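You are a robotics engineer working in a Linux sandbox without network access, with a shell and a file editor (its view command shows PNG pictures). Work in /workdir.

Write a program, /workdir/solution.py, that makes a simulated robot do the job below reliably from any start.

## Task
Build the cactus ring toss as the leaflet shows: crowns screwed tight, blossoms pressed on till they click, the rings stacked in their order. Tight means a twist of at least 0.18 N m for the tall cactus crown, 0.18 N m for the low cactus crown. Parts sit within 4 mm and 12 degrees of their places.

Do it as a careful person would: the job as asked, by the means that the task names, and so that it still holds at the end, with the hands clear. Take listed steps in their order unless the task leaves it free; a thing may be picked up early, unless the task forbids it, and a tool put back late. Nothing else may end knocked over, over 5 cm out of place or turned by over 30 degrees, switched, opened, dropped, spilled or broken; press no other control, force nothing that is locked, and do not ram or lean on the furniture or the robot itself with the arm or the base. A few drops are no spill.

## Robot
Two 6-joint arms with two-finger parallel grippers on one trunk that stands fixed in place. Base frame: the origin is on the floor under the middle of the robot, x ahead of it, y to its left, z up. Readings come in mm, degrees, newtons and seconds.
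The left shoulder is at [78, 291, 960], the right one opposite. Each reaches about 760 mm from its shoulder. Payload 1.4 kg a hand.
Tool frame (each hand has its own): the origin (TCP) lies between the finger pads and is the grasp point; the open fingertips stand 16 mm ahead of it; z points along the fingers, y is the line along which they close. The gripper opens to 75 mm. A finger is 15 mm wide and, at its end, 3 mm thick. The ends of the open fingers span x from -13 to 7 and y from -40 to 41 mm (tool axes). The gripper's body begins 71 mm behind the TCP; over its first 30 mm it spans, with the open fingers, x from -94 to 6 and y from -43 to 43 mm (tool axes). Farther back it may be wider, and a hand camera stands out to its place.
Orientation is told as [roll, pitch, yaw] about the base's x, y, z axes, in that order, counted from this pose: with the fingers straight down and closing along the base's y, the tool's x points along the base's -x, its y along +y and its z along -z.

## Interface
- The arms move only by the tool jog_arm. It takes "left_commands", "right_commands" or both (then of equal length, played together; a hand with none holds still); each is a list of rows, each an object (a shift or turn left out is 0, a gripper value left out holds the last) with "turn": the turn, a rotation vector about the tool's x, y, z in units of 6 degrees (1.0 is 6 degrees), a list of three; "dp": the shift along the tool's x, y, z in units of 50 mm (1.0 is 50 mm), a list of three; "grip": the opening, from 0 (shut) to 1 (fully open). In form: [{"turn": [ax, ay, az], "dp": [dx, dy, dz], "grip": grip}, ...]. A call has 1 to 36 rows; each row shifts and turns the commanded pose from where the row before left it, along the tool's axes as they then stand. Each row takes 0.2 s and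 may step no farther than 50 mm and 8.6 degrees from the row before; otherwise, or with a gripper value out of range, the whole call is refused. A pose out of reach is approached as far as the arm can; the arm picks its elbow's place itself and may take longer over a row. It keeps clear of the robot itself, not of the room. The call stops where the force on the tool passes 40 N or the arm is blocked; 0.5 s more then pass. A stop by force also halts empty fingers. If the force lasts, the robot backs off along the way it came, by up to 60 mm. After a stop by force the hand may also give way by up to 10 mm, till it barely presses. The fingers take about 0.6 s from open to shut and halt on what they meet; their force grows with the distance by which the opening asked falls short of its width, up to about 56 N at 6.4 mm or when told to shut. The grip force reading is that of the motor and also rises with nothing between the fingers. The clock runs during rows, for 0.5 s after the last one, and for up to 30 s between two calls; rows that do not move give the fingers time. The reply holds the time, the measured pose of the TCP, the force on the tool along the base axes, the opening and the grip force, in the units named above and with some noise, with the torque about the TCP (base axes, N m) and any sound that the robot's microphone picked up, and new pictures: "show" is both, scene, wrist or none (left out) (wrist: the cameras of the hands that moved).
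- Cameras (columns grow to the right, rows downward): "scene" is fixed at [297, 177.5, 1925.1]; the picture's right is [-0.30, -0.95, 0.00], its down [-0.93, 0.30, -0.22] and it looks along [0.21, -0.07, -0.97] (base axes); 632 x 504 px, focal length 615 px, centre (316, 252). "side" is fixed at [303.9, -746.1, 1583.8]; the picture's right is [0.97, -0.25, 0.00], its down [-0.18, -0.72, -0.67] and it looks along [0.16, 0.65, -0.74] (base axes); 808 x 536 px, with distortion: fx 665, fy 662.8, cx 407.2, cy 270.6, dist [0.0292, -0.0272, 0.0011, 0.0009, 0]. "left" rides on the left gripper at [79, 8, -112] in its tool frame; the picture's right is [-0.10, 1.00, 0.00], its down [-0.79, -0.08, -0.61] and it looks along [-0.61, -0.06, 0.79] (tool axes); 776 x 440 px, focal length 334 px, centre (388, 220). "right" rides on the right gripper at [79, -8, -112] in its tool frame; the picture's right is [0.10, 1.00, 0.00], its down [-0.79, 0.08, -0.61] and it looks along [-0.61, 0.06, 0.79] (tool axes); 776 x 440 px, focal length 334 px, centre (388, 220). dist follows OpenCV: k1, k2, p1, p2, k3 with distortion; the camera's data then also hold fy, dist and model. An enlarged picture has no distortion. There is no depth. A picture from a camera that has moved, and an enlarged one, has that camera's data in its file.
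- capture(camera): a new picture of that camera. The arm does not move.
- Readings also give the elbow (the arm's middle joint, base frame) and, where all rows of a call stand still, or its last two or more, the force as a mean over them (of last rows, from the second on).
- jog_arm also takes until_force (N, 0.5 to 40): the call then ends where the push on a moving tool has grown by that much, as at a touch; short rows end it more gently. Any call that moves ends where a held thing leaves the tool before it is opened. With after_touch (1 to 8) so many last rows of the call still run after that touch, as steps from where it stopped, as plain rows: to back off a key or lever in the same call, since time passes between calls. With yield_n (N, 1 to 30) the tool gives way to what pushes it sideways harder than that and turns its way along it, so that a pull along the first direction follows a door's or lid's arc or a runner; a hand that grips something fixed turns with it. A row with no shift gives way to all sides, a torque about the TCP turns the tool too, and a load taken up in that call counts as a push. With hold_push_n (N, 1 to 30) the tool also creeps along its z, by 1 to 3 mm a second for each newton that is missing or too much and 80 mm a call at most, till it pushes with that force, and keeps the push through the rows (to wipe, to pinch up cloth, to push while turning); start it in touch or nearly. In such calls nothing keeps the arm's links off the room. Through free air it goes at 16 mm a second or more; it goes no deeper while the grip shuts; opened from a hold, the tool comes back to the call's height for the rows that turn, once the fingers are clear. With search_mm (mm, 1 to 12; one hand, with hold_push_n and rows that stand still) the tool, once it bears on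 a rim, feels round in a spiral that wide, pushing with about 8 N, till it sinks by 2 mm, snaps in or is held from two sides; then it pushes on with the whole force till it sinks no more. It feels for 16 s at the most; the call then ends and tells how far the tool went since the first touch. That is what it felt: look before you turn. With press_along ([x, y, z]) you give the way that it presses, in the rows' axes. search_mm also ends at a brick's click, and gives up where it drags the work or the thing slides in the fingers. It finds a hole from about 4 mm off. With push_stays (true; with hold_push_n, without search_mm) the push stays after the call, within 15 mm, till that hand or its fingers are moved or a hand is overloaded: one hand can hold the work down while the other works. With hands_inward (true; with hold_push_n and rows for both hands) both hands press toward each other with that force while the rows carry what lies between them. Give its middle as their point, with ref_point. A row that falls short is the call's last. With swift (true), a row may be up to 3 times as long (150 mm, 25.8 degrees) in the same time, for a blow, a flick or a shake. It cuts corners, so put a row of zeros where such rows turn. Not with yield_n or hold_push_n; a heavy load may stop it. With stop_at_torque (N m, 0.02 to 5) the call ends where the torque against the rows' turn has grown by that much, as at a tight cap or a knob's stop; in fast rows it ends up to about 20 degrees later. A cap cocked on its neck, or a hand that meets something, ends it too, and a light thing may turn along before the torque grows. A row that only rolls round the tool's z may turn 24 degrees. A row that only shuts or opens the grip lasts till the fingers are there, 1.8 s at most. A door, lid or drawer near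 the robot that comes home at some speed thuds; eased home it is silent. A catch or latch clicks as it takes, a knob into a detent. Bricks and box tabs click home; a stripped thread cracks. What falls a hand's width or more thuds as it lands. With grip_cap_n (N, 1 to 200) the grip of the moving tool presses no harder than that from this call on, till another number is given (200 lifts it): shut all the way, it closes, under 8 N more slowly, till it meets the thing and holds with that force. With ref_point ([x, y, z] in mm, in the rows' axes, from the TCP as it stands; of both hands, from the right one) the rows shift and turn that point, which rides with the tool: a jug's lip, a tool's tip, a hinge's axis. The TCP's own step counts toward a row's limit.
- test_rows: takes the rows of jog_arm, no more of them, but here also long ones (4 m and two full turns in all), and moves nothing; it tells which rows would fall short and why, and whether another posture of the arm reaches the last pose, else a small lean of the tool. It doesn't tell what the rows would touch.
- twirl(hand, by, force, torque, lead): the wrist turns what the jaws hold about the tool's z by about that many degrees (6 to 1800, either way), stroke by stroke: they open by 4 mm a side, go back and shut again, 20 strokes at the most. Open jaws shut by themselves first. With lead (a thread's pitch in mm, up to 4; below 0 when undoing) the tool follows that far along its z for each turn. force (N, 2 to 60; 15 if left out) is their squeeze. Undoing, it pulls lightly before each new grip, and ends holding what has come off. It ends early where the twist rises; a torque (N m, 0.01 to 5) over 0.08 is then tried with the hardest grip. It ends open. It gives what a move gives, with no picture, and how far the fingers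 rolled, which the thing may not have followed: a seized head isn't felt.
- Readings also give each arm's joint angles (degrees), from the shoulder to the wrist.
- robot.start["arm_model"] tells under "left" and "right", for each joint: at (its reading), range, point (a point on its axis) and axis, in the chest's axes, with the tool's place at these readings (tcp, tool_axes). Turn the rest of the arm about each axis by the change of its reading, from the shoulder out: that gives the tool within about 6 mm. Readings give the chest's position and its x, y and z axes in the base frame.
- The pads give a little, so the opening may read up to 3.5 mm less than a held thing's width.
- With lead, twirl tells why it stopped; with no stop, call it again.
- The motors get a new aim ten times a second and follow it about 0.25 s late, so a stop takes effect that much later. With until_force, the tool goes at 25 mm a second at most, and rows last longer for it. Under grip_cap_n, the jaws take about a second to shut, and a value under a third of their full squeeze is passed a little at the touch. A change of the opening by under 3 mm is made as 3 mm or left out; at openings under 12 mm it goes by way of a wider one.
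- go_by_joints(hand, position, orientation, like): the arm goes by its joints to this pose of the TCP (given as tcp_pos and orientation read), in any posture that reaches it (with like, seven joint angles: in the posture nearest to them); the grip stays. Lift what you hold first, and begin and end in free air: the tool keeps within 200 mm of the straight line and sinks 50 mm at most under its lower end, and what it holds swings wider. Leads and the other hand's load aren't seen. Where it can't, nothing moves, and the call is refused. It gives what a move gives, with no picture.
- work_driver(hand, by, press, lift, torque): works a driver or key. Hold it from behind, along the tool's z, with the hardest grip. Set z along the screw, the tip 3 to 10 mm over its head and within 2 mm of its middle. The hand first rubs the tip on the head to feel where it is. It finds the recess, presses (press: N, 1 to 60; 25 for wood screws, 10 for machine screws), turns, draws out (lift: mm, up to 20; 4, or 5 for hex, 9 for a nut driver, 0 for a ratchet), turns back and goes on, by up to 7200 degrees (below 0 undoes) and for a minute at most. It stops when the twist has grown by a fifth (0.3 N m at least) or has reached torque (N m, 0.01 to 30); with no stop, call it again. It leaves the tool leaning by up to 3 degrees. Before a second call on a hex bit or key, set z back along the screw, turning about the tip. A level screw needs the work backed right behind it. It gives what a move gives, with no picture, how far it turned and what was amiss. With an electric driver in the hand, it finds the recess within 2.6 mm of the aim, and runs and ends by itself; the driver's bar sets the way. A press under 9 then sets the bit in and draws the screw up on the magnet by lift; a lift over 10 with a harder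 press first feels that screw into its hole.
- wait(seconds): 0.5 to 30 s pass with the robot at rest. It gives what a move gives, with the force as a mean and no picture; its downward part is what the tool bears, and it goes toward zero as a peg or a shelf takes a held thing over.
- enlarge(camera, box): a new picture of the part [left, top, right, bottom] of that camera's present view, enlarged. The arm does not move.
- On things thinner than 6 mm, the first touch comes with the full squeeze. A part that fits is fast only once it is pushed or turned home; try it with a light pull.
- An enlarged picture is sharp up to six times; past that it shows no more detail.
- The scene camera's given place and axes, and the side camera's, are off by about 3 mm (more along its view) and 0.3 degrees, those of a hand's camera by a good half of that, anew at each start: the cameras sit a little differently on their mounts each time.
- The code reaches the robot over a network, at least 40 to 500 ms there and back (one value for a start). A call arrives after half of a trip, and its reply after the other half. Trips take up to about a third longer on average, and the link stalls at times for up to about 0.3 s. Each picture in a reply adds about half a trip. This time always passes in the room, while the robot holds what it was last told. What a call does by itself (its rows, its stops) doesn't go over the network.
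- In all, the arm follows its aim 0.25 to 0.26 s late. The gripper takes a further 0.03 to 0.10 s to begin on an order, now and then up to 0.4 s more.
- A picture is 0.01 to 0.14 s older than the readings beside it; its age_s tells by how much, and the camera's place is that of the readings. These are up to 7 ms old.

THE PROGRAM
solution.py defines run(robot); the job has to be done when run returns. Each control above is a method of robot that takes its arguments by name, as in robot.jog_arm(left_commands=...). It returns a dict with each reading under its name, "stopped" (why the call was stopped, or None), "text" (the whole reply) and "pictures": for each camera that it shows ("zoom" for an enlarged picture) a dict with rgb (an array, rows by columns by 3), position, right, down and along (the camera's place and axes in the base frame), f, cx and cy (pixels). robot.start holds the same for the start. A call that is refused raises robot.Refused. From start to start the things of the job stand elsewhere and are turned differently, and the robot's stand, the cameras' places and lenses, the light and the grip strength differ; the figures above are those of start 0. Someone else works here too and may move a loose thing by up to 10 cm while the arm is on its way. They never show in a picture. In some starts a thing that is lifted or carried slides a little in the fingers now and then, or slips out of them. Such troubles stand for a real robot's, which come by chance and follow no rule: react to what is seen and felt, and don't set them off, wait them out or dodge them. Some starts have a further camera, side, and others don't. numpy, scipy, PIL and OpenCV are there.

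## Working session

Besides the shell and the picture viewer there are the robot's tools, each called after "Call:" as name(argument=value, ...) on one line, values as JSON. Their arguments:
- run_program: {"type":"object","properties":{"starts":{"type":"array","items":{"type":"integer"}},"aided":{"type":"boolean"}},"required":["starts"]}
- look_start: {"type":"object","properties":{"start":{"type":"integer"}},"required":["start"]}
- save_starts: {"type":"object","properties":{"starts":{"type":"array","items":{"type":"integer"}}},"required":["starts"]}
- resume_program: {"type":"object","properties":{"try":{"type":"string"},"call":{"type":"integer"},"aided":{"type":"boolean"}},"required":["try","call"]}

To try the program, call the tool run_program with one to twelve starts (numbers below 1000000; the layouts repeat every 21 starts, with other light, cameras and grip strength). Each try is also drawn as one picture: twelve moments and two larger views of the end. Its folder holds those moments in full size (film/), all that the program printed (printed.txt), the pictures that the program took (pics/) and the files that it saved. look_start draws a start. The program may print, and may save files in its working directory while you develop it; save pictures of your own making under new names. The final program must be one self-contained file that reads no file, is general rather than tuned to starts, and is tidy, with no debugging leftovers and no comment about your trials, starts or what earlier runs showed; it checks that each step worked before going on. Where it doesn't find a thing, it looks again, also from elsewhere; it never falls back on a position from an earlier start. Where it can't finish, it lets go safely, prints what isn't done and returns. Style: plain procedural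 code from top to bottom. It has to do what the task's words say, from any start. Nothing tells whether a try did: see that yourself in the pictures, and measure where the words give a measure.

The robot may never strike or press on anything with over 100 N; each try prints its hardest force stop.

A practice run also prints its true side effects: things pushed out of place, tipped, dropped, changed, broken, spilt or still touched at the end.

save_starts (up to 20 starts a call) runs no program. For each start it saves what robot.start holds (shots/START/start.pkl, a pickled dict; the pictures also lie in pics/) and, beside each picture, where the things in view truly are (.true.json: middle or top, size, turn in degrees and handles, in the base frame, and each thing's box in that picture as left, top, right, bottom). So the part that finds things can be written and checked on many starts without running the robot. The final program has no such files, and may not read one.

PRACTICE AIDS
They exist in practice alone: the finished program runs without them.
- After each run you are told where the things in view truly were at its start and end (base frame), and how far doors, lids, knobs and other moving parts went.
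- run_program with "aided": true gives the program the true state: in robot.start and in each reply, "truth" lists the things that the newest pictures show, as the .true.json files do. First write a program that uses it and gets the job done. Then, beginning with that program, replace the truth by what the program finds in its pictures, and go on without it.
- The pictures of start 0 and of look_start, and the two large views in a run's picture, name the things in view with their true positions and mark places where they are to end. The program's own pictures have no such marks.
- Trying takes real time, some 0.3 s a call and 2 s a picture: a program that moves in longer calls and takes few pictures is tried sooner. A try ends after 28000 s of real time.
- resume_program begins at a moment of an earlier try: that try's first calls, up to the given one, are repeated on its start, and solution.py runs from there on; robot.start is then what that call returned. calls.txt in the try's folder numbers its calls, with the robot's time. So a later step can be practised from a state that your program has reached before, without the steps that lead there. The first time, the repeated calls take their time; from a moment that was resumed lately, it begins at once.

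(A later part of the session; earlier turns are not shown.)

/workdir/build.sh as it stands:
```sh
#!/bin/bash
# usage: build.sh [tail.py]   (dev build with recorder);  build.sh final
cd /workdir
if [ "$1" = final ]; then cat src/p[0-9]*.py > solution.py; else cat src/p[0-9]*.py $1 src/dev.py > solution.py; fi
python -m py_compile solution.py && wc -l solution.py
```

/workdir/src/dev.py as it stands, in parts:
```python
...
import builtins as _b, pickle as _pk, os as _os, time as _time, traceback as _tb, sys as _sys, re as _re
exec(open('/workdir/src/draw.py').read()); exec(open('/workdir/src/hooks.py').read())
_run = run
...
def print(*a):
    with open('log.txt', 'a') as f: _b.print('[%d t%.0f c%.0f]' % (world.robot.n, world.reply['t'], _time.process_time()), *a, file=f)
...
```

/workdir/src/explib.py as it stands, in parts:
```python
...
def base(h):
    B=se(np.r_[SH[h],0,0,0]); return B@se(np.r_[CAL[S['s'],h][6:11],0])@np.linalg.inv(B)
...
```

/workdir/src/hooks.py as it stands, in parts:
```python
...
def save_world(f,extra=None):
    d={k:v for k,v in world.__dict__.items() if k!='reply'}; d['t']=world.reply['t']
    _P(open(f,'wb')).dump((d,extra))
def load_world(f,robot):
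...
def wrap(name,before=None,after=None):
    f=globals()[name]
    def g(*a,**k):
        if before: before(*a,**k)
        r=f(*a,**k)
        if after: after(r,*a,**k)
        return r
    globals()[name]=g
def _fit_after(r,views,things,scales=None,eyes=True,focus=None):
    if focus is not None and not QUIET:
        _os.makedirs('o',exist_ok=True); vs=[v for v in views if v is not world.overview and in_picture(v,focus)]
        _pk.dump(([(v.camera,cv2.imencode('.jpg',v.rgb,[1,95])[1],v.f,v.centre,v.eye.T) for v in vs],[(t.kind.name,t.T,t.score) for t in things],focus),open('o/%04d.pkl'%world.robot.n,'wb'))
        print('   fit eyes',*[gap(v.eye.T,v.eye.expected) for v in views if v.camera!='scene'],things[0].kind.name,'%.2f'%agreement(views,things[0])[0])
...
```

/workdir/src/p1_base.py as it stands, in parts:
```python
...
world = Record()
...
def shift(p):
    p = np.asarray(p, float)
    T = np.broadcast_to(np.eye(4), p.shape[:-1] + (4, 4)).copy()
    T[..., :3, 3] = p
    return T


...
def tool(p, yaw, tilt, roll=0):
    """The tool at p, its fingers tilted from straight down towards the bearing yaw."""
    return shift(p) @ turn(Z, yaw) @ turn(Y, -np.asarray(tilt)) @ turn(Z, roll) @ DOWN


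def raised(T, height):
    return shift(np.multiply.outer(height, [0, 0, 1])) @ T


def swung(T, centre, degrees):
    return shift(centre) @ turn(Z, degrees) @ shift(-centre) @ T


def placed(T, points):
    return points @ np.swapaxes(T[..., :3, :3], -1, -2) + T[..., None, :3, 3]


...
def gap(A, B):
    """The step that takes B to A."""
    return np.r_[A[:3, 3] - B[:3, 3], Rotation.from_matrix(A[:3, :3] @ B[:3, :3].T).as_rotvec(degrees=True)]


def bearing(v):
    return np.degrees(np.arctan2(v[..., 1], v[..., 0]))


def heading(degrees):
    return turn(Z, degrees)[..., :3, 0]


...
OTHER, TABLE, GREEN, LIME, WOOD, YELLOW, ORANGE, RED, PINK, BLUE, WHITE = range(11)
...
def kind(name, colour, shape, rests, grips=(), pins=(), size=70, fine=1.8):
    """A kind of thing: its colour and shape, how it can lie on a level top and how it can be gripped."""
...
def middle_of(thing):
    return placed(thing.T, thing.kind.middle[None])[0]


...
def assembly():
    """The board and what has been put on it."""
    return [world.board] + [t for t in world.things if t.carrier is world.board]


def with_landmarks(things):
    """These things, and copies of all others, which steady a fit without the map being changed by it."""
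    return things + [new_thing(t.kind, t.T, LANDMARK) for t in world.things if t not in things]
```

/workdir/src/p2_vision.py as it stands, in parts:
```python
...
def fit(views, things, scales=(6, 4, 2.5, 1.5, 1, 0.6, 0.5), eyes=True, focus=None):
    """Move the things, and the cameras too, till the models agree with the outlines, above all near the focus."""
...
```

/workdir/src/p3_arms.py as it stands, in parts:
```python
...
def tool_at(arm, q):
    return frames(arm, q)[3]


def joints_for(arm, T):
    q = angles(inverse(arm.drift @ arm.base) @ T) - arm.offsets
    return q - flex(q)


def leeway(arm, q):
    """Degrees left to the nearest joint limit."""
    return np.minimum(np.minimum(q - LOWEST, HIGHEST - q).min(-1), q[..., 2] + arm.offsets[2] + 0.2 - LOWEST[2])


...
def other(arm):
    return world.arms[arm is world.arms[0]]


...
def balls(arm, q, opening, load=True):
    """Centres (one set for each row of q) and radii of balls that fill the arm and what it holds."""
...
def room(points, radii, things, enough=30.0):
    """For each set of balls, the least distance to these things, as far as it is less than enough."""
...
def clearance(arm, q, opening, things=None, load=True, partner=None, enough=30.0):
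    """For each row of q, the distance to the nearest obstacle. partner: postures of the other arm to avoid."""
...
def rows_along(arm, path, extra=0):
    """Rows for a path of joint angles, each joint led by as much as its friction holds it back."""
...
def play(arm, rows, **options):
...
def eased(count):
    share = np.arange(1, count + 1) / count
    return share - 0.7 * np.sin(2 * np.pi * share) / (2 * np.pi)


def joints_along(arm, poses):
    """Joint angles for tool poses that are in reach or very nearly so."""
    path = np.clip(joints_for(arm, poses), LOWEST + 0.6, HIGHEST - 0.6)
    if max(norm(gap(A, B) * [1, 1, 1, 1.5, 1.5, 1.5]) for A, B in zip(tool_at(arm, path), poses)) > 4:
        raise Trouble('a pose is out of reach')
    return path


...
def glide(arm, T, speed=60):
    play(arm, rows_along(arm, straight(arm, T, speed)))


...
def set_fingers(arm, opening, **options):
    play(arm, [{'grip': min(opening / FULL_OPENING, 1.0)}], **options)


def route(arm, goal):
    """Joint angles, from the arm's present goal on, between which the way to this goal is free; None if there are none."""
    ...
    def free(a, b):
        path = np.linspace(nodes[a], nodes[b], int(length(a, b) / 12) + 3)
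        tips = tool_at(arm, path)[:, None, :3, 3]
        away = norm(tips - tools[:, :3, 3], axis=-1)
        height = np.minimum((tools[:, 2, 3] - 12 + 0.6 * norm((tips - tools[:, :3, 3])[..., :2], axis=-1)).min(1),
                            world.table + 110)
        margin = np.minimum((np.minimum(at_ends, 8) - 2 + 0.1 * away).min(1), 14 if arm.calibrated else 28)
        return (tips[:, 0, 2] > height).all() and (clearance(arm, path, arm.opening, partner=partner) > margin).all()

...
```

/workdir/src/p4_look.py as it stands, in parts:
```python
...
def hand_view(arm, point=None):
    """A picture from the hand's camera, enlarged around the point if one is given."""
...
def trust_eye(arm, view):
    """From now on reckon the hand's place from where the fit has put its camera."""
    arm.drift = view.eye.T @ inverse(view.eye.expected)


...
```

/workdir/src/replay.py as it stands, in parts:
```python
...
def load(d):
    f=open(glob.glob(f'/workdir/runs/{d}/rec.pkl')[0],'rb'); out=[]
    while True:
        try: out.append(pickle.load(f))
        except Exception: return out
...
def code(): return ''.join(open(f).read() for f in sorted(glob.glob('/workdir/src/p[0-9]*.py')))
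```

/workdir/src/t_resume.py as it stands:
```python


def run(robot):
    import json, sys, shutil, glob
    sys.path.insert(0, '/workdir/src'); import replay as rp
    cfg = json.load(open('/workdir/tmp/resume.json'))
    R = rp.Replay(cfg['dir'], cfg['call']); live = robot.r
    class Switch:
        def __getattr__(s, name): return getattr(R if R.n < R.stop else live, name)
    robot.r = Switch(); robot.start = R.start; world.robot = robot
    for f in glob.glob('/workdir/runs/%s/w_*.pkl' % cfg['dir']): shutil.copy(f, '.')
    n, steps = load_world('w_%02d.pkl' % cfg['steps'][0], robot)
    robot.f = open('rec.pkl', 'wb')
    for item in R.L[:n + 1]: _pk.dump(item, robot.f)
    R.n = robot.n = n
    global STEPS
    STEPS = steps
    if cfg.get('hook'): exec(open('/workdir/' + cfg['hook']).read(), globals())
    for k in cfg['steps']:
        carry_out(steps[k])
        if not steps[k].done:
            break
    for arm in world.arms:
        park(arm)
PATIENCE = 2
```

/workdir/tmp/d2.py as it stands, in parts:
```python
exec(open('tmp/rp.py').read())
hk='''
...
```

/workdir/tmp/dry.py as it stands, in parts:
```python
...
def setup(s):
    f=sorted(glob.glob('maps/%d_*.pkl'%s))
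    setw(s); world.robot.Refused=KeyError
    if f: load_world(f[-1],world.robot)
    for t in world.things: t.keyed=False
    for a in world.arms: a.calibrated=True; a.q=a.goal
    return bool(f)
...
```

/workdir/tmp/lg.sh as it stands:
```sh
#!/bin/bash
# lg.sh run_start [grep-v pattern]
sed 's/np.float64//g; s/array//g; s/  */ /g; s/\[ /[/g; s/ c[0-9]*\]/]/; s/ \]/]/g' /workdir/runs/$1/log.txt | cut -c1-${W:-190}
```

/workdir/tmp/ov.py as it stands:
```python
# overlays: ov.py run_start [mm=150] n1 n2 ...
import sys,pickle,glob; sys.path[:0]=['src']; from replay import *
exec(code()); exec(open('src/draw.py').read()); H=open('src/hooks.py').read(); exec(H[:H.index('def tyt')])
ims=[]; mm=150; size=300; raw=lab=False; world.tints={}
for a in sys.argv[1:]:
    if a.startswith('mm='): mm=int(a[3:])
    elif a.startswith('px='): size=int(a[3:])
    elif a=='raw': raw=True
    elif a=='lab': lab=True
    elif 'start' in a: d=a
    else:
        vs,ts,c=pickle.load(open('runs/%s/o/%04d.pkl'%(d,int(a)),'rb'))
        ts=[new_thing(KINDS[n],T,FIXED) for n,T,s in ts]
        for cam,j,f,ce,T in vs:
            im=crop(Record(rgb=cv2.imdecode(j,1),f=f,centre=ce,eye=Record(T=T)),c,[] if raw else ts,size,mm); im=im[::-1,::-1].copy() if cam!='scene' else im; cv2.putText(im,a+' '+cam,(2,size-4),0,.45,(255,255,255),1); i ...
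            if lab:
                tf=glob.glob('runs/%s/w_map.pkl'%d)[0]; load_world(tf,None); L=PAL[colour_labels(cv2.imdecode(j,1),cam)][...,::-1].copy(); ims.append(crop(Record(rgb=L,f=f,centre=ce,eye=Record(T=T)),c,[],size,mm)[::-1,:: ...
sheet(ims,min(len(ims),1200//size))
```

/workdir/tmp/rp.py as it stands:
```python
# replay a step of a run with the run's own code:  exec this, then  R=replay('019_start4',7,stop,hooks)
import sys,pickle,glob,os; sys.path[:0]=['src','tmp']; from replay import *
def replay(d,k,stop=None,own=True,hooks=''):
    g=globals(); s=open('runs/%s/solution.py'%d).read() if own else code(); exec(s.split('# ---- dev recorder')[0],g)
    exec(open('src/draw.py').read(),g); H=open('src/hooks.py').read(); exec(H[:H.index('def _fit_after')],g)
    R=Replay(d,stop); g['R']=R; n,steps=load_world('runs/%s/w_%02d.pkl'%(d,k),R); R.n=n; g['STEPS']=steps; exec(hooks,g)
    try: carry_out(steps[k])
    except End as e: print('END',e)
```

View /workdir/tmp/a.png

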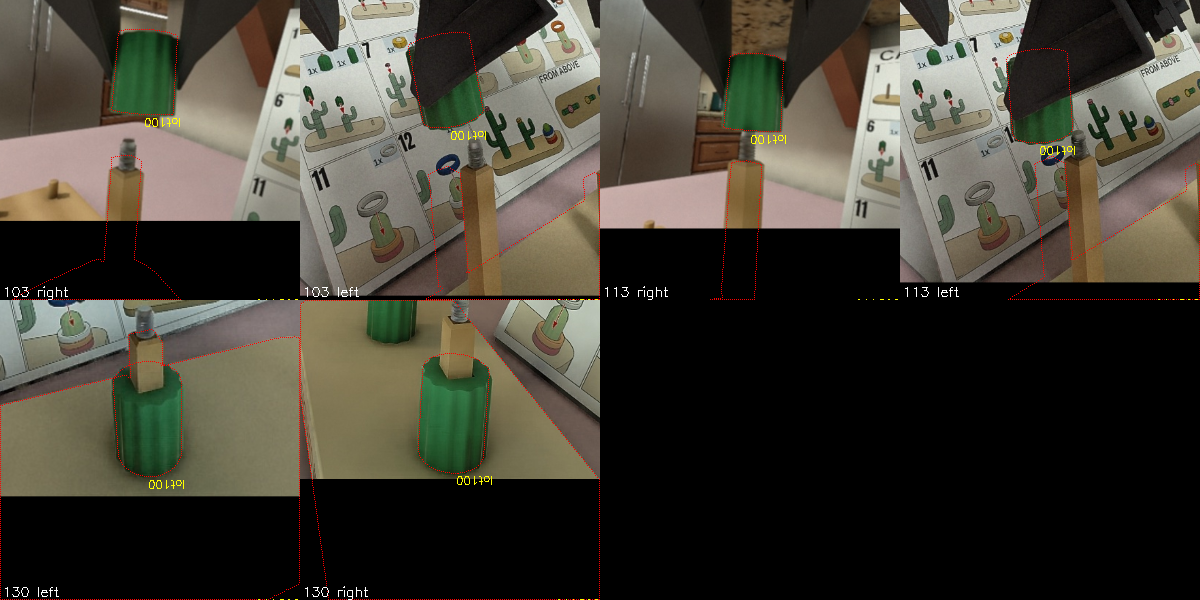

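```bash
cd /workdir; python tmp/ov.py mm=170 022_start14 143 159 022_start3 138 144 155 163; python - <<'E'
import sys; sys.path[:0]=['src']; from replay import *
for d,rg in (('022_start14',range(143,152)),('022_start3',range(162,170))):
  L=load(d)
  for i in rg:
    n,kw,r=L[i]
    if n=='jog_arm': print(i,len(kw.get('left_commands',[])),r['left_tcp_pos'],r['left_orientation'],r['left_opening'],r['left_gripper_force'],r['left_ft_force'],r.get('heard'))
E
```

```text
144 5 [304.9, 217.1, 766.1] [1.7, -3.2, 96.8] 37.4 0.1 [0.1, -0.9, 1.6] None
145 8 [303.6, 218.5, 737.2] [1.6, -3.0, 97.0] 37.4 0.0 [0.2, -0.5, 2.3] None
146 1 [302.4, 217.5, 737.8] [1.8, -3.1, 96.7] 37.4 0.0 [-1.4, 0.3, -2.1] None
147 1 [304.6, 217.2, 739.5] [1.3, -2.9, 96.7] 37.4 0.2 [0.8, 0.6, -1.5] None
148 1 [302.8, 216.5, 738.7] [1.6, -3.1, 96.4] 37.4 0.1 [-1.4, 0.9, 2.6] None
149 1 [302.0, 216.8, 737.7] [1.9, -3.2, 96.4] 25.2 36.5 [-1.9, -0.3, 0.8] None
150 1 [302.0, 216.6, 737.7] [1.9, -3.2, 96.4] 36.1 0.0 [0.3, 0.0, 1.4] None
151 11 [304.5, 214.9, 802.6] [1.5, -3.0, 96.3] 36.1 0.1 [0.5, 0.5, -2.8] None
162 12 [340.2, 303.0, 809.8] [13.3, 37.2, 113.9] 19.4 35.6 [0.7, -0.3, 1.1] None
164 6 [343.5, 302.8, 771.3] [12.1, 37.7, 112.6] 19.4 35.5 [-1.2, -1.9, 2.4] None
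165 4 [343.8, 303.6, 763.0] [12.3, 37.9, 112.6] 19.4 35.1 [-1.5, -1.1, 1.7] None
166 1 [345.0, 303.6, 762.6] [11.7, 37.9, 112.2] 36.5 0.2 [-1.2, -0.6, 1.6] None
167 9 [344.7, 323.0, 821.2] [11.9, 37.6, 112.5] 36.5 0.0 [2.7, 1.3, -1.7] thud, thud
168 17 [213.3, 548.4, 1028.9] [0.1, -9.9, 55.2] 36.5 0.0 [1.5, -0.3, -3.0] None
```

View /workdir/tmp/a.png

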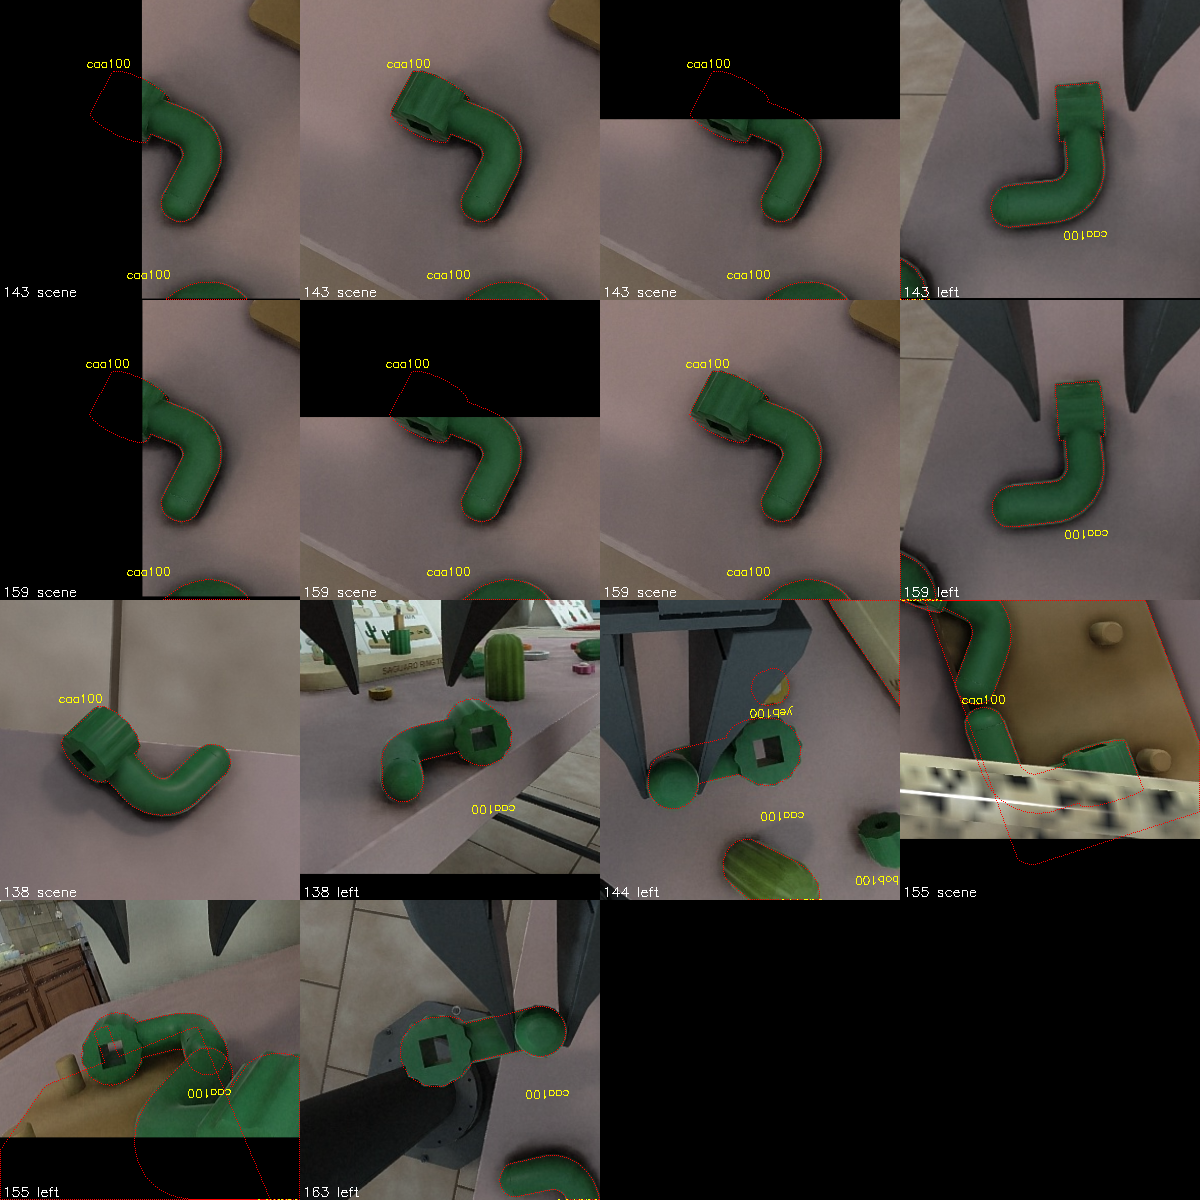

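```bash
cd /workdir; cat > tmp/x.py <<'E'
exec(open('tmp/rp.py').read())
H='''
def _r(r,arm,goal):
    if r is None:
        ends=np.array([arm.goal,goal]); print('ROUTE FAIL',world.robot.n,ends,tool_at(arm,ends)[:,:3,3],clearance(arm,ends,arm.opening,partner=other(arm).q[None]))
        save_world('tmp/rf_%d.pkl'%world.robot.n,(goal,))
wrap('route',after=_r)
wrap('set_down',lambda arm,p:print('PLACE',placed(p,arm.held.kind.middle[None]),p[:3,:3].round(2).tolist()))
wrap('plan',lambda s,ps:print('PARTS',[(middle_of(p),p.T[:3,:3].round(2).tolist()) for p in ps]))
'''
replay('022_start3',2,190,own=True,hooks=H)
E
python tmp/x.py 2>&1 | cut -c1-420; cat tmp/d3.py | head -30
```

```text
PARTS [(array([665.4, 286.6, 757.9]), [[0.32, 0.03, 0.95], [0.94, 0.12, -0.32], [-0.13, 0.99, 0.01]]), (array([723.4, 344.3, 757.9]), [[0.38, 0.06, -0.92], [-0.91, -0.13, -0.39], [-0.14, 0.99, 0.0]]), (array([319.6, 278.1, 745.4]), [[0.66, -0.1, -0.75], [0.74, -0.1, 0.66], [-0.14, -0.99, 0.0]])]
PLACE [[400.  200.  762.7]] [[-0.79, -0.59, -0.17], [0.57, -0.81, 0.12], [-0.21, 0.0, 0.98]]
PARTS [(array([665.4, 286.6, 757.9]), [[0.32, 0.03, 0.95], [0.94, 0.12, -0.32], [-0.13, 0.99, 0.01]]), (array([723.4, 344.3, 757.9]), [[0.38, 0.06, -0.92], [-0.91, -0.13, -0.39], [-0.14, 0.99, 0.0]]), (array([367.6, 171.2, 746. ]), [[-0.46, 0.05, -0.88], [0.88, -0.12, -0.47], [-0.13, -0.99, 0.01]])]
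PLACE [[320.  280.  762.7]] [[0.89, -0.41, 0.19], [0.4, 0.91, 0.08], [-0.21, 0.0, 0.98]]
PARTS [(array([665.4, 286.6, 757.9]), [[0.32, 0.03, 0.95], [0.94, 0.12, -0.32], [-0.13, 0.99, 0.01]]), (array([367.6, 171.2, 746. ]), [[-0.46, 0.05, -0.88], [0.88, -0.12, -0.47], [-0.13, -0.99, 0.01]])]
ROUTE FAIL 174 [[ 58.1   6.3  85.6  78.1   0.5   3. ]
 [-43.3  11.7 148.    0.4 -43.6 -62.7]] [[ 215.5  540.8 1037.4]
 [ 319.5  176.   804. ]] [30.   5.5]
cactus arm: no free way for the left arm
PARTS [(array([665.4, 286.6, 757.9]), [[0.32, 0.03, 0.95], [0.94, 0.12, -0.32], [-0.13, 0.99, 0.01]]), (array([367.6, 171.2, 746. ]), [[-0.46, 0.05, -0.88], [0.88, -0.12, -0.47], [-0.13, -0.99, 0.01]])]
ROUTE FAIL 179 [[58.1  6.3 85.6 78.1  0.5  3. ]
 [ 4.3 61.2 54.7 27.8 13.4 20.3]] [[ 215.5  540.8 1037.4]
 [ 664.2  315.   823.9]] [30.  16.7]
cactus arm: no free way for the left arm
PARTS [(array([665.4, 286.6, 757.9]), [[0.32, 0.03, 0.95], [0.94, 0.12, -0.32], [-0.13, 0.99, 0.01]]), (array([367.6, 171.2, 746. ]), [[-0.46, 0.05, -0.88], [0.88, -0.12, -0.47], [-0.13, -0.99, 0.01]])]
PLACE [[400.  320.  745.6]] [[-0.1, -0.01, 0.99], [0.98, 0.14, 0.1], [-0.14, 0.99, 0.0]]
ROUTE FAIL 190 [[  1.5  63.6  52.6  25.3   6.5  21.6]
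 [  5.2  15.8 142.6 -15.8  -5.8   4.4]] [[678.4 307.3 815.2]
 [404.9 346.3 797.1]] [24.3 30. ]
cactus arm: no free way for the left arm
src=open('tmp/dry.py').read(); exec(src.split("if __name__=='__main__':\n  for s in [")[0])
import traceback
_tr=travel
def travel(arm,goal):
    if np.abs(goal-arm.goal).max()>.05 and route(arm,goal) is None:
        ends=np.array([arm.goal,goal]); T=tool_at(arm,ends)
        _print(traceback.extract_stack()[-2].name,arm.name,'from',T[0,:3,3],tyt(T[0]),arm.goal,'to',T[1,:3,3],tyt(T[1]),'clear',clearance(arm,ends,arm.opening),'partner',clearance(arm,ends,arm.opening,partner=other(arm).q[None]),tool_at(other(arm),other(arm).q)[:3,3])
        path=np.linspace(*ends,9); P,rad=balls(arm,path,arm.opening); _print('  z',tool_at(arm,path)[:,2,3]-world.table,'\n  clear',clearance(arm,path,arm.opening),'\n  none',clearance(arm,path,arm.opening,[]),'fence',room(P,rad,world.fences),'back',world.back)
        raise SystemExit
    _tr(arm,goal)
s=int(sys.argv[1]); setup(s); steps=leaflet_steps()
for k,STEP in enumerate(steps):
    if k in map(int,sys.argv[2:]): carry_out(STEP)
    if not STEP.done:
        part=[t for t in loose_parts() if t.kind is STEP.kind][0]; part.seat=shift([STEP.post,0,STEP.height])@turn(Z,STEP.turns[0]); part.T=world.board.T@part.seat; part.carrier=world.board
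```

```bash
cd /workdir; cat > tmp/x.py <<'E'
import sys,pickle,glob,os; sys.path[:0]=['src','tmp']; from replay import *
exec(code()); H=open('src/hooks.py').read(); exec(H[:H.index('def _fit_after')])
for n in (174,179,190):
    goal,=load_world('tmp/rf_%d.pkl'%n,None); arm=world.arms[0]
    ends=np.array([arm.goal,goal]); path=np.linspace(*ends,13); P,rad=balls(arm,path,arm.opening)
    print(n,'z',tool_at(arm,path)[:,2,3]-world.table,'\n  clear',clearance(arm,path,arm.opening),'\n  none',clearance(arm,path,arm.opening,[]),'\n fence',room(P,rad,world.fences),'back',world.back, 'partner',clearance(arm,path,arm.opening,[],partner=other(arm).q[None]))
    tools=tool_at(arm,ends); inward=-heading(ends[:,0])
    vias = [shift(inward[i] * back + [0, 0, up]) @ tools[i] for i in (0, 1)
            for up, back in ((50, 0), (110, 0), (190, 0), (35, 70), (110, 80), (35, 150), (110, 170), (0, -70))]
    vias += [tool(arm.shoulder[:3, 3] + heading(a) * out + [0, 0, up], a, tilt)
             for a in (*ends[:, 0], ends[:, 0].mean(), -15 * arm.side)
             for out, up, tilt in ((280, 50, 20), (380, 40, 35), (350, -90, 20), (480, -80, 45))]
    q=joints_for(arm,np.array(vias)); print(' lee',leeway(arm,q).round().astype(int),'\n clr',clearance(arm,q,arm.opening).round().astype(int))
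    print(route(arm,goal))
E
python tmp/x.py 2>&1 | cut -c1-420
```

```text
174 z [305.5 281.5 257.3 233.5 210.  187.4 165.7 145.4 126.5 109.6  94.7  82.1  72.2] 
  clear [30.  30.  30.  30.  30.  30.  30.  30.  30.  30.  30.   7.5  5.5] 
  none [30.  30.  30.  30.  30.  30.  30.  30.  30.  30.  30.   7.5  5.5] 
 fence [30. 30. 30. 30. 30. 30. 30. 30. 30. 30. 30. 30. 30.] back [683.   42.5] partner [30.  30.  30.  30.  30.  30.  30.  30.  30.  30.  30.   7.5  5.5]
 lee [ -3 -24 -39   2 -18  -3 -21   5  31  40  36  15  26   3  18  44  29  51  58  64  29  51  57  62  29  51  57  62  29  51  57  62] 
 clr [ 30  30  30  30  30  30  30  30 -19   7  30 -38   8 -39  -3  -3  30  30  30  30  30  30  30  30  30  30  30  30  30  30  30  30]
None
179 z [305.5 293.8 280.8 266.5 251.1 234.5 216.7 198.  178.3 157.8 136.5 114.6  92. ] 
  clear [ 30.   30.   30.   30.   30.   30.   30.   30.   30.    6.2 -14.2  -5.8  16.7] 
  none [ 30.   30.   30.   30.   30.   30.   30.   30.   30.    6.2 -14.2  -5.8  16.7] 
 fence [30. 30. 30. 30. 30. 30. 30. 30. 30. 30. 30. 30. 30.] back [683.   42.5] partner [ 30.   30.   30.   30.   30.   30.   30.   30.   30.    6.2 -14.2  -5.8  16.7]
 lee [ -3 -24 -39   2 -18  -3 -21   5  28   7  -5  65  56  65  64  -5  29  51  58  64  29  51  57  62  29  51  58  63  29  51  57  62] 
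 clr [ 30  30  30  30  30  30  30  30 -33 -43 -31  30  30  30  30  22  30  30  30  30  30  30  30  30  30  30  30  30  30  30  30  30]
None
190 z [83.3 84.1 84.5 84.6 84.2 83.4 82.2 80.5 78.4 75.8 72.7 69.2 65.2] 
  clear [24.3 23.4 24.7 23.6 22.3 22.  30.  30.  30.  30.  30.  30.  30. ] 
  none [24.3 23.4 24.7 30.  30.  30.  30.  30.  30.  30.  30.  30.  30. ] 
 fence [30. 30. 30. 30. 30. 30. 30. 30. 30. 30. 30. 30. 30.] back [683.   42.5] partner [24.3 23.4 24.7 30.  30.  30.  30.  30.  30.  30.  30.  30.  30. ]
 lee [26  5 -5 64 58 66 68 -5 37 44 55 20 30  6 19 50 28 50 58 63 28 50 58 63 28 50 58 63 28 50 58 63] 
 clr [-26 -46 -32  29  30  30  30  29  30  30  30  -9  29 -45   6  30  30  30  30  30  30  30  30  30  30  30  30  30  30  30  30  30]
None
```

```bash
cd /workdir; cat > tmp/x.py <<'E'
import sys,pickle,glob,os; sys.path[:0]=['src','tmp']; from replay import *
s=code().replace("        return (tips[:, 0, 2] > height).all() and (","        if a==0 or b==1: print(a,b,(tips[:,0,2]-height).min().round(1),(clearance(arm, path, arm.opening, partner=partner) - margin).min().round(1),end=' | ')\n        return (tips[:, 0, 2] > height).all() and (")
exec(s); H=open('src/hooks.py').read(); exec(H[:H.index('def _fit_after')])
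for n in (190,179,174):
    goal,=load_world('tmp/rf_%d.pkl'%n,None); arm=world.arms[0]
    t=time.time(); print(route(arm,goal),time.time()-t)
E
python tmp/x.py 2>&1 | cut -c1-900
```

```text
0 1 -33.5 8.0 | 0 11 -41.7 3.6 | 0 2 7.2 -1.0 | 0 4 -0.6 3.2 | 0 23 12.0 -5.1 | 0 15 12.0 -4.9 | 0 19 12.0 -5.5 | 0 3 12.0 -28.3 | 0 5 12.0 -18.3 | 0 27 4.1 -4.2 | 0 22 2.3 -4.8 | 0 14 2.6 -4.5 | 0 18 1.7 -5.0 | 0 6 2.6 -0.2 | 0 26 -2.1 -3.5 | 0 7 12.0 -15.5 | 0 21 12.0 -29.7 | 0 13 12.0 -29.5 | 0 17 12.0 -30.0 | 0 25 12.0 -27.8 | 0 8 12.0 -27.8 | 0 20 12.0 -30.0 | 0 12 12.0 -29.8 | 0 16 12.0 -30.2 | 0 24 12.0 -28.2 | 0 9 12.0 -20.1 | 0 10 12.0 -27.1 | None 0.5911526679992676
0 1 4.2 -29.6 | 0 2 195.5 17.0 | 0 4 92.0 16.0 | 0 3 17.0 15.8 | 2 1 1.9 -31.1 | 4 1 12.0 -28.5 | 3 1 10.7 -5.6 | 0 16 158.1 16.0 | 0 8 158.1 16.0 | 0 17 28.1 16.0 | 0 15 168.2 16.0 | 0 18 38.1 16.0 | 0 7 168.2 21.1 | 16 1 12.0 -29.4 | 0 9 28.1 16.0 | 8 1 5.4 -28.6 | 17 1 -4.9 -8.5 | 0 6 92.0 16.0 | 0 5 17.0 16.0 | 15 1 12.0 -29.5 | 18 1 -4.2 -10.3 | 7 1 7.7 -28.9 | 0 10 38.1 16.0 | 9 1 -9.9 -8.2 | 0 14 38.1 16.0 | 6 1 12.0 -19.9 | 0 13 28.1 16.0 | 0 12 158.1 16.0 | 5 1 4.4 -2.2 | 10 1 -10.7 -8.8 | 14 1 12.0 -6.5 | 13 1 4.2 -6.3 | 12 1 12.0 -28.3 | 0 11 168.2 16.0 | 11 1 12.0 -28.4 | 0 22 38.1 16.0 | 0 21 28.1 16.0 | 0 20 158.1 16.0 | 22 1 3.4 -7.2 | 21 1 -0.1 -6.4 | 20 1 12.0 -27.8 | 0 19 168.2 16.0 | 19 1 12.0 -28.0 | None 0.6480050086975098
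0 1 -7.4 -3.2 | 0 16 28.1 16.0 | 0 15 158.1 16.0 | 0 20 28.1 16.0 | 0 14 168.2 16.0 | 0 19 158.1 16.0 | 16 1 -17.0 -5.8 | 15 1 11.8 -6.4 | 0 17 38.1 16.0 | 0 21 38.1 16.0 | 20 1 8.6 -13.0 | 14 1 12.0 -11.3 | 0 18 171.2 16.0 | 19 1 12.0 -11.6 | 0 6 168.2 21.1 | 0 7 158.1 16.0 | 17 1 -24.5 -0.3 | 21 1 -19.2 -2.9 | 0 3 92.4 -7.0 | 18 1 12.0 -17.7 | 0 12 28.1 16.0 | 0 8 28.1 16.0 | 6 1 -8.8 -3.8 | 7 1 -12.5 -1.6 | 0 13 38.1 16.0 | 0 11 158.1 16.0 | 0 4 157.9 16.0 | 12 1 -5.0 -33.2 | 0 2 195.5 17.0 | 8 1 -32.0 -0.5 | 13 1 -23.9 -14.9 | 0 10 168.2 16.0 | 11 1 10.8 -23.5 | 0 9 38.1 16.0 | 4 1 12.0 -17.8 | 2 1 -9.4 -1.4 | 10 1 12.0 -35.0 | 0 5 74.0 -6.2 | 9 1 -31.6 1.1 | None 0.9012472629547119
```

```bash
cd /workdir; tmp/lg.sh 022_start10 | grep -E "stroke|fit eyes" | sed -n 8,36p | cut -c1-90 | awk '{printf "%s %s; ", $1,$3}'; cat > tmp/h_screw.py <<'E'
_stroke=stroke
def stroke(arm,start,centre,sweep,squeeze,pace):
    if world.robot.n<170: return _stroke(arm,start,centre,sweep,squeeze,pace)
    for k in range(9):
        shares = eased(int(sweep / 3) + 2)
        poses = raised(swung(start, centre, -sweep * shares), -0.5 * shares)
        set_fingers(arm, 0, grip_cap_n=40)
        t0=world.reply[arm.name+'_ft_torque']; stop=None
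        try: play(arm, rows_along(arm, joints_along(arm, poses)),stop_at_torque=0.22)
        except Trouble as e: stop=str(e)
        T=tool_at(arm,arm.q); r=world.reply
        print('  EXP turned',gap(T,start),t0,r[arm.name+'_ft_torque'],r[arm.name+'_ft_force'],r[arm.name+'_opening'],stop)
        set_fingers(arm, arm.gape)
        done=-gap(T,start)[5]
        back=swung(start,centre,-done*(1-eased(int(done/7)+2)))
        play(arm, rows_along(arm, joints_along(arm, back)))
        views=[hand_view(arm),hand_view(other(arm),centre)]
        fit(views,with_landmarks(assembly()),focus=centre); trust_eye(arm,views[0]); crown=assembly()[-1]
        print('  EXP board',world.board.T[:2,3],bearing(world.board.T[:3,0]),crown.T[2,3]-world.table)
        c=placed(crown.T, np.array([[0, 0, 20.0]]))[0] - [0, 0, 20]; start=shift(c-centre)@start; centre=c; glide(arm,start,25)
        STOPS.append(stop)
        if sum(map(bool,STOPS))>2: break
    raise Exception('done')
STOPS=[]
E
echo '{"dir":"022_start10","call":170,"steps":[6],"hook":"tmp/h_screw.py"}' > tmp/resume.json; ./build.sh src/t_resume.py; sed -n 168,173p runs/022_start10/calls.txt
```

```text
[104 strokes; [110 fit; [115 stroke; [119 stroke; [123 stroke; [127 stroke; [131 stroke; [133 fit; [138 stroke; [142 stroke; [146 stroke; [150 stroke; [154 stroke; [156 fit; [161 stroke; [165 stroke; [169 stroke; [173 stroke; [177 stroke; [179 fit; [184 stroke; [188 stroke; [192 stroke; [196 stroke; [198 fit; [203 stroke; [205 fit; [210 stroke; [212 fit; 1939 solution.py
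168 427.8 s jog_arm
169 432.4 s jog_arm
170 434.0 s jog_arm
171 438.6 s jog_arm
172 439.9 s jog_arm
173 444.5 s jog_arm
```

```bash
cd /workdir; sed -i 's/world.robot.n<170/world.robot.n<169/' tmp/h_screw.py; sed -i 's/170/169/' tmp/resume.json
```

```text
(no output)
```

Call:
resume_program(try="022_start10", call=169)

```text
start 10: the program ran to its end; ended at 476 s after 21 calls; force stops 0; side effects: none; picture: runs/023_start10/film.png
truly, at the start (base frame, mm): game board middle [533.0, 18.0, 795.0], turned -90.0 degrees; long trunk piece middle [374.0, -28.0, 740.0], turned 89.0 degrees; cactus arm middle [622.0, 298.0, 734.0], turned 77.0 degrees; short trunk piece middle [296.0, 268.0, 731.0], turned 91.0 degrees; cactus arm middle [475.0, 273.0, 763.0], turned -90.0 degrees; long trunk piece middle [245.0, -268.0, 740.0], turned 5.0 degrees; cactus arm middle [424.0, 467.0, 734.0], turned -19.0 degrees; barrel cactus middle [553.0, 390.0, 752.0], turned 159.0 degrees; toss ring middle [493.0, -228.0, 725.0], turned -171.0 degrees; toss ring middle [367.0, -256.0, 725.0], turned -29.0 degrees; toss ring middle [555.0, -415.0, 725.0], turned -94.0 degrees; toss ring middle [375.0, -355.0, 725.0], turned -56.0 degrees; tall cactus crown middle [360.0, -171.0, 737.0], turned 84.0 degrees; cactus blossom middle [393.0, 160.0, 727.0], turned -103.0 degrees; low cactus crown middle [260.0, -19.0, 737.0], turned -104.0 degrees; cactus blossom middle [430.0, 48.0, 727.0], turned -98.0 degrees
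truly, at the end (base frame, mm): game board middle [533.0, 19.0, 795.0], turned -90.0 degrees; long trunk piece middle [374.0, -28.0, 740.0], turned 89.0 degrees; cactus arm middle [622.0, 298.0, 734.0], turned 77.0 degrees; short trunk piece middle [296.0, 268.0, 731.0], turned 91.0 degrees; cactus arm middle [475.0, 273.0, 763.0], turned -90.0 degrees; long trunk piece middle [245.0, -268.0, 740.0], turned 5.0 degrees; cactus arm middle [424.0, 467.0, 734.0], turned -19.0 degrees; barrel cactus middle [553.0, 390.0, 752.0], turned 159.0 degrees; toss ring middle [493.0, -228.0, 725.0], turned -171.0 degrees; toss ring middle [367.0, -256.0, 725.0], turned -29.0 degrees; toss ring middle [555.0, -415.0, 725.0], turned -94.0 degrees; toss ring middle [375.0, -355.0, 725.0], turned -56.0 degrees; tall cactus crown middle [533.0, 124.0, 890.0], turned -167.0 degrees; cactus blossom middle [393.0, 160.0, 727.0], turned -103.0 degrees; low cactus crown middle [260.0, -19.0, 737.0], turned -104.0 degrees; cactus blossom middle [430.0, 48.0, 727.0], turned -98.0 degrees
File "solution.py", line 1836, in advance
    return screw_tight(step)
  File "solution.py", line 1806, in screw_tight
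    twists.append(stroke(arm, start, centre, way.sweep, 16, 6))
                  ~~~~~~^^^^^^^^^^^^^^^^^^^^^^^^^^^^^^^^^^^^^^
  File "<string>", line 23, in stroke
Exception: done

[190 t476 c17] END
```

```bash
cd /workdir; W=300 tmp/lg.sh 023_start10 | grep -E "EXP|SAYS"
```

```text
[171 t448] SAYS ['stopped in row 13 (left hand): the torque grew by the amount asked; the commanded pose is now the measured one']
[171 t454] EXP turned [2.7 4.1 0.1 0.1 -0.3 -32.3] [-0.14, -0.08, -0.03] [0.02, -0.03, -0.09] [-0.8, 0.6, -0.6] 32.4 stopped in row 13 (left hand): the torque grew by the amount asked; the commanded pose is now the measured one
[175 t457] EXP board [525.7 13.5] -89.98451735939238 139.65665841348084
[178 t461] SAYS ['stopped in row 7 (left hand): the torque grew by the amount asked; the commanded pose is now the measured one']
[178 t464] EXP turned [1.3 2.5 -0.4 -0.3 -0.2 -6.8] [0.0, -0.17, 0.04] [0.02, -0.09, -0.16] [-3.6, 2.0, 0.4] 32.4 stopped in row 7 (left hand): the torque grew by the amount asked; the commanded pose is now the measured one
[182 t466] EXP board [525.7 13.4] -90.04768541984927 139.5576843477702
[185 t470] SAYS ['stopped in row 3 (left hand): the torque grew by the amount asked; the commanded pose is now the measured one']
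[185 t471] EXP turned [2.2 2.9 4.8 -0.2 -0.7 -0.4] [0.06, 0.05, -0.01] [0.08, -0.06, -0.16] [-4.8, 3.7, -1.8] 32.4 stopped in row 3 (left hand): the torque grew by the amount asked; the commanded pose is now the measured one
[189 t474] EXP board [526. 13.3] -89.90602659258938 139.38203130752322
```

```bash
cd /workdir; for s in 3 10 14 15; do cp runs/022_start$s/w_map.pkl maps/${s}_022.pkl; done; ls maps | tr '\n' ' '; cat > tmp/top.py <<'E'
# top view of maps
exec(open('tmp/dry.py').read().split("if __name__=='__main__':\n  for s in [")[0])
COL={GREEN:(0,160,0),WOOD:(90,160,200),LIME:(0,220,150)}
def top(x0=380,y0=650,w=400,h=330,k=.72):
    im=np.full((h,w,3),255,np.uint8); px=lambda p:np.stack([(y0-p[...,1])*k,h-(p[...,0]-x0)*k],-1).astype(int)
    for t in sorted(world.things,key=lambda t:t.kind.colour!=WOOD):
        P=placed(t.T,t.kind.skin); P=P[np.argsort(P[:,2])]
        for p,z in zip(px(P),P[:,2]): cv2.circle(im,tuple(map(int,p)),2 if t.kind.colour==WOOD else 1,tuple(int(c*min(1.4,.5+(z-world.table)/50)) for c in COL.get(t.kind.colour,(200,0,200))),-1)
    for f in world.fences: cv2.polylines(im,[px(placed(f.T,np.array([[110,-f.kind.half[1],0],[-4,-f.kind.half[1],0],[-4,f.kind.half[1],0],[110,f.kind.half[1],0]])))],False,(0,0,0))
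    for a in world.arms: cv2.circle(im,tuple(map(int,px(a.base[:3,3]))),int(745*k),(0,0,255),1)
    return im
if __name__=='__main__':
    ims=[]
    for s in map(int,sys.argv[1:]):
        setup(s); im=top(); cv2.putText(im,str(s),(4,20),0,.7,(0,0,0),2); ims.append(im)
    ims+=[0*ims[0]]*(-len(ims)%3); cv2.imwrite('tmp/a.png',np.vstack([np.hstack(ims[i:i+3]) for i in range(0,len(ims),3)]))
E
python tmp/top.py 0 4 5 6 1 16
```

```text
0_017.pkl 10_019.pkl 10_022.pkl 14_017.pkl 14_022.pkl 15_017.pkl 15_022.pkl 16_019.pkl 17_017.pkl 1_019.pkl 3_019.pkl 3_022.pkl 4_019.pkl 5_019.pkl 6_017.pkl 
```

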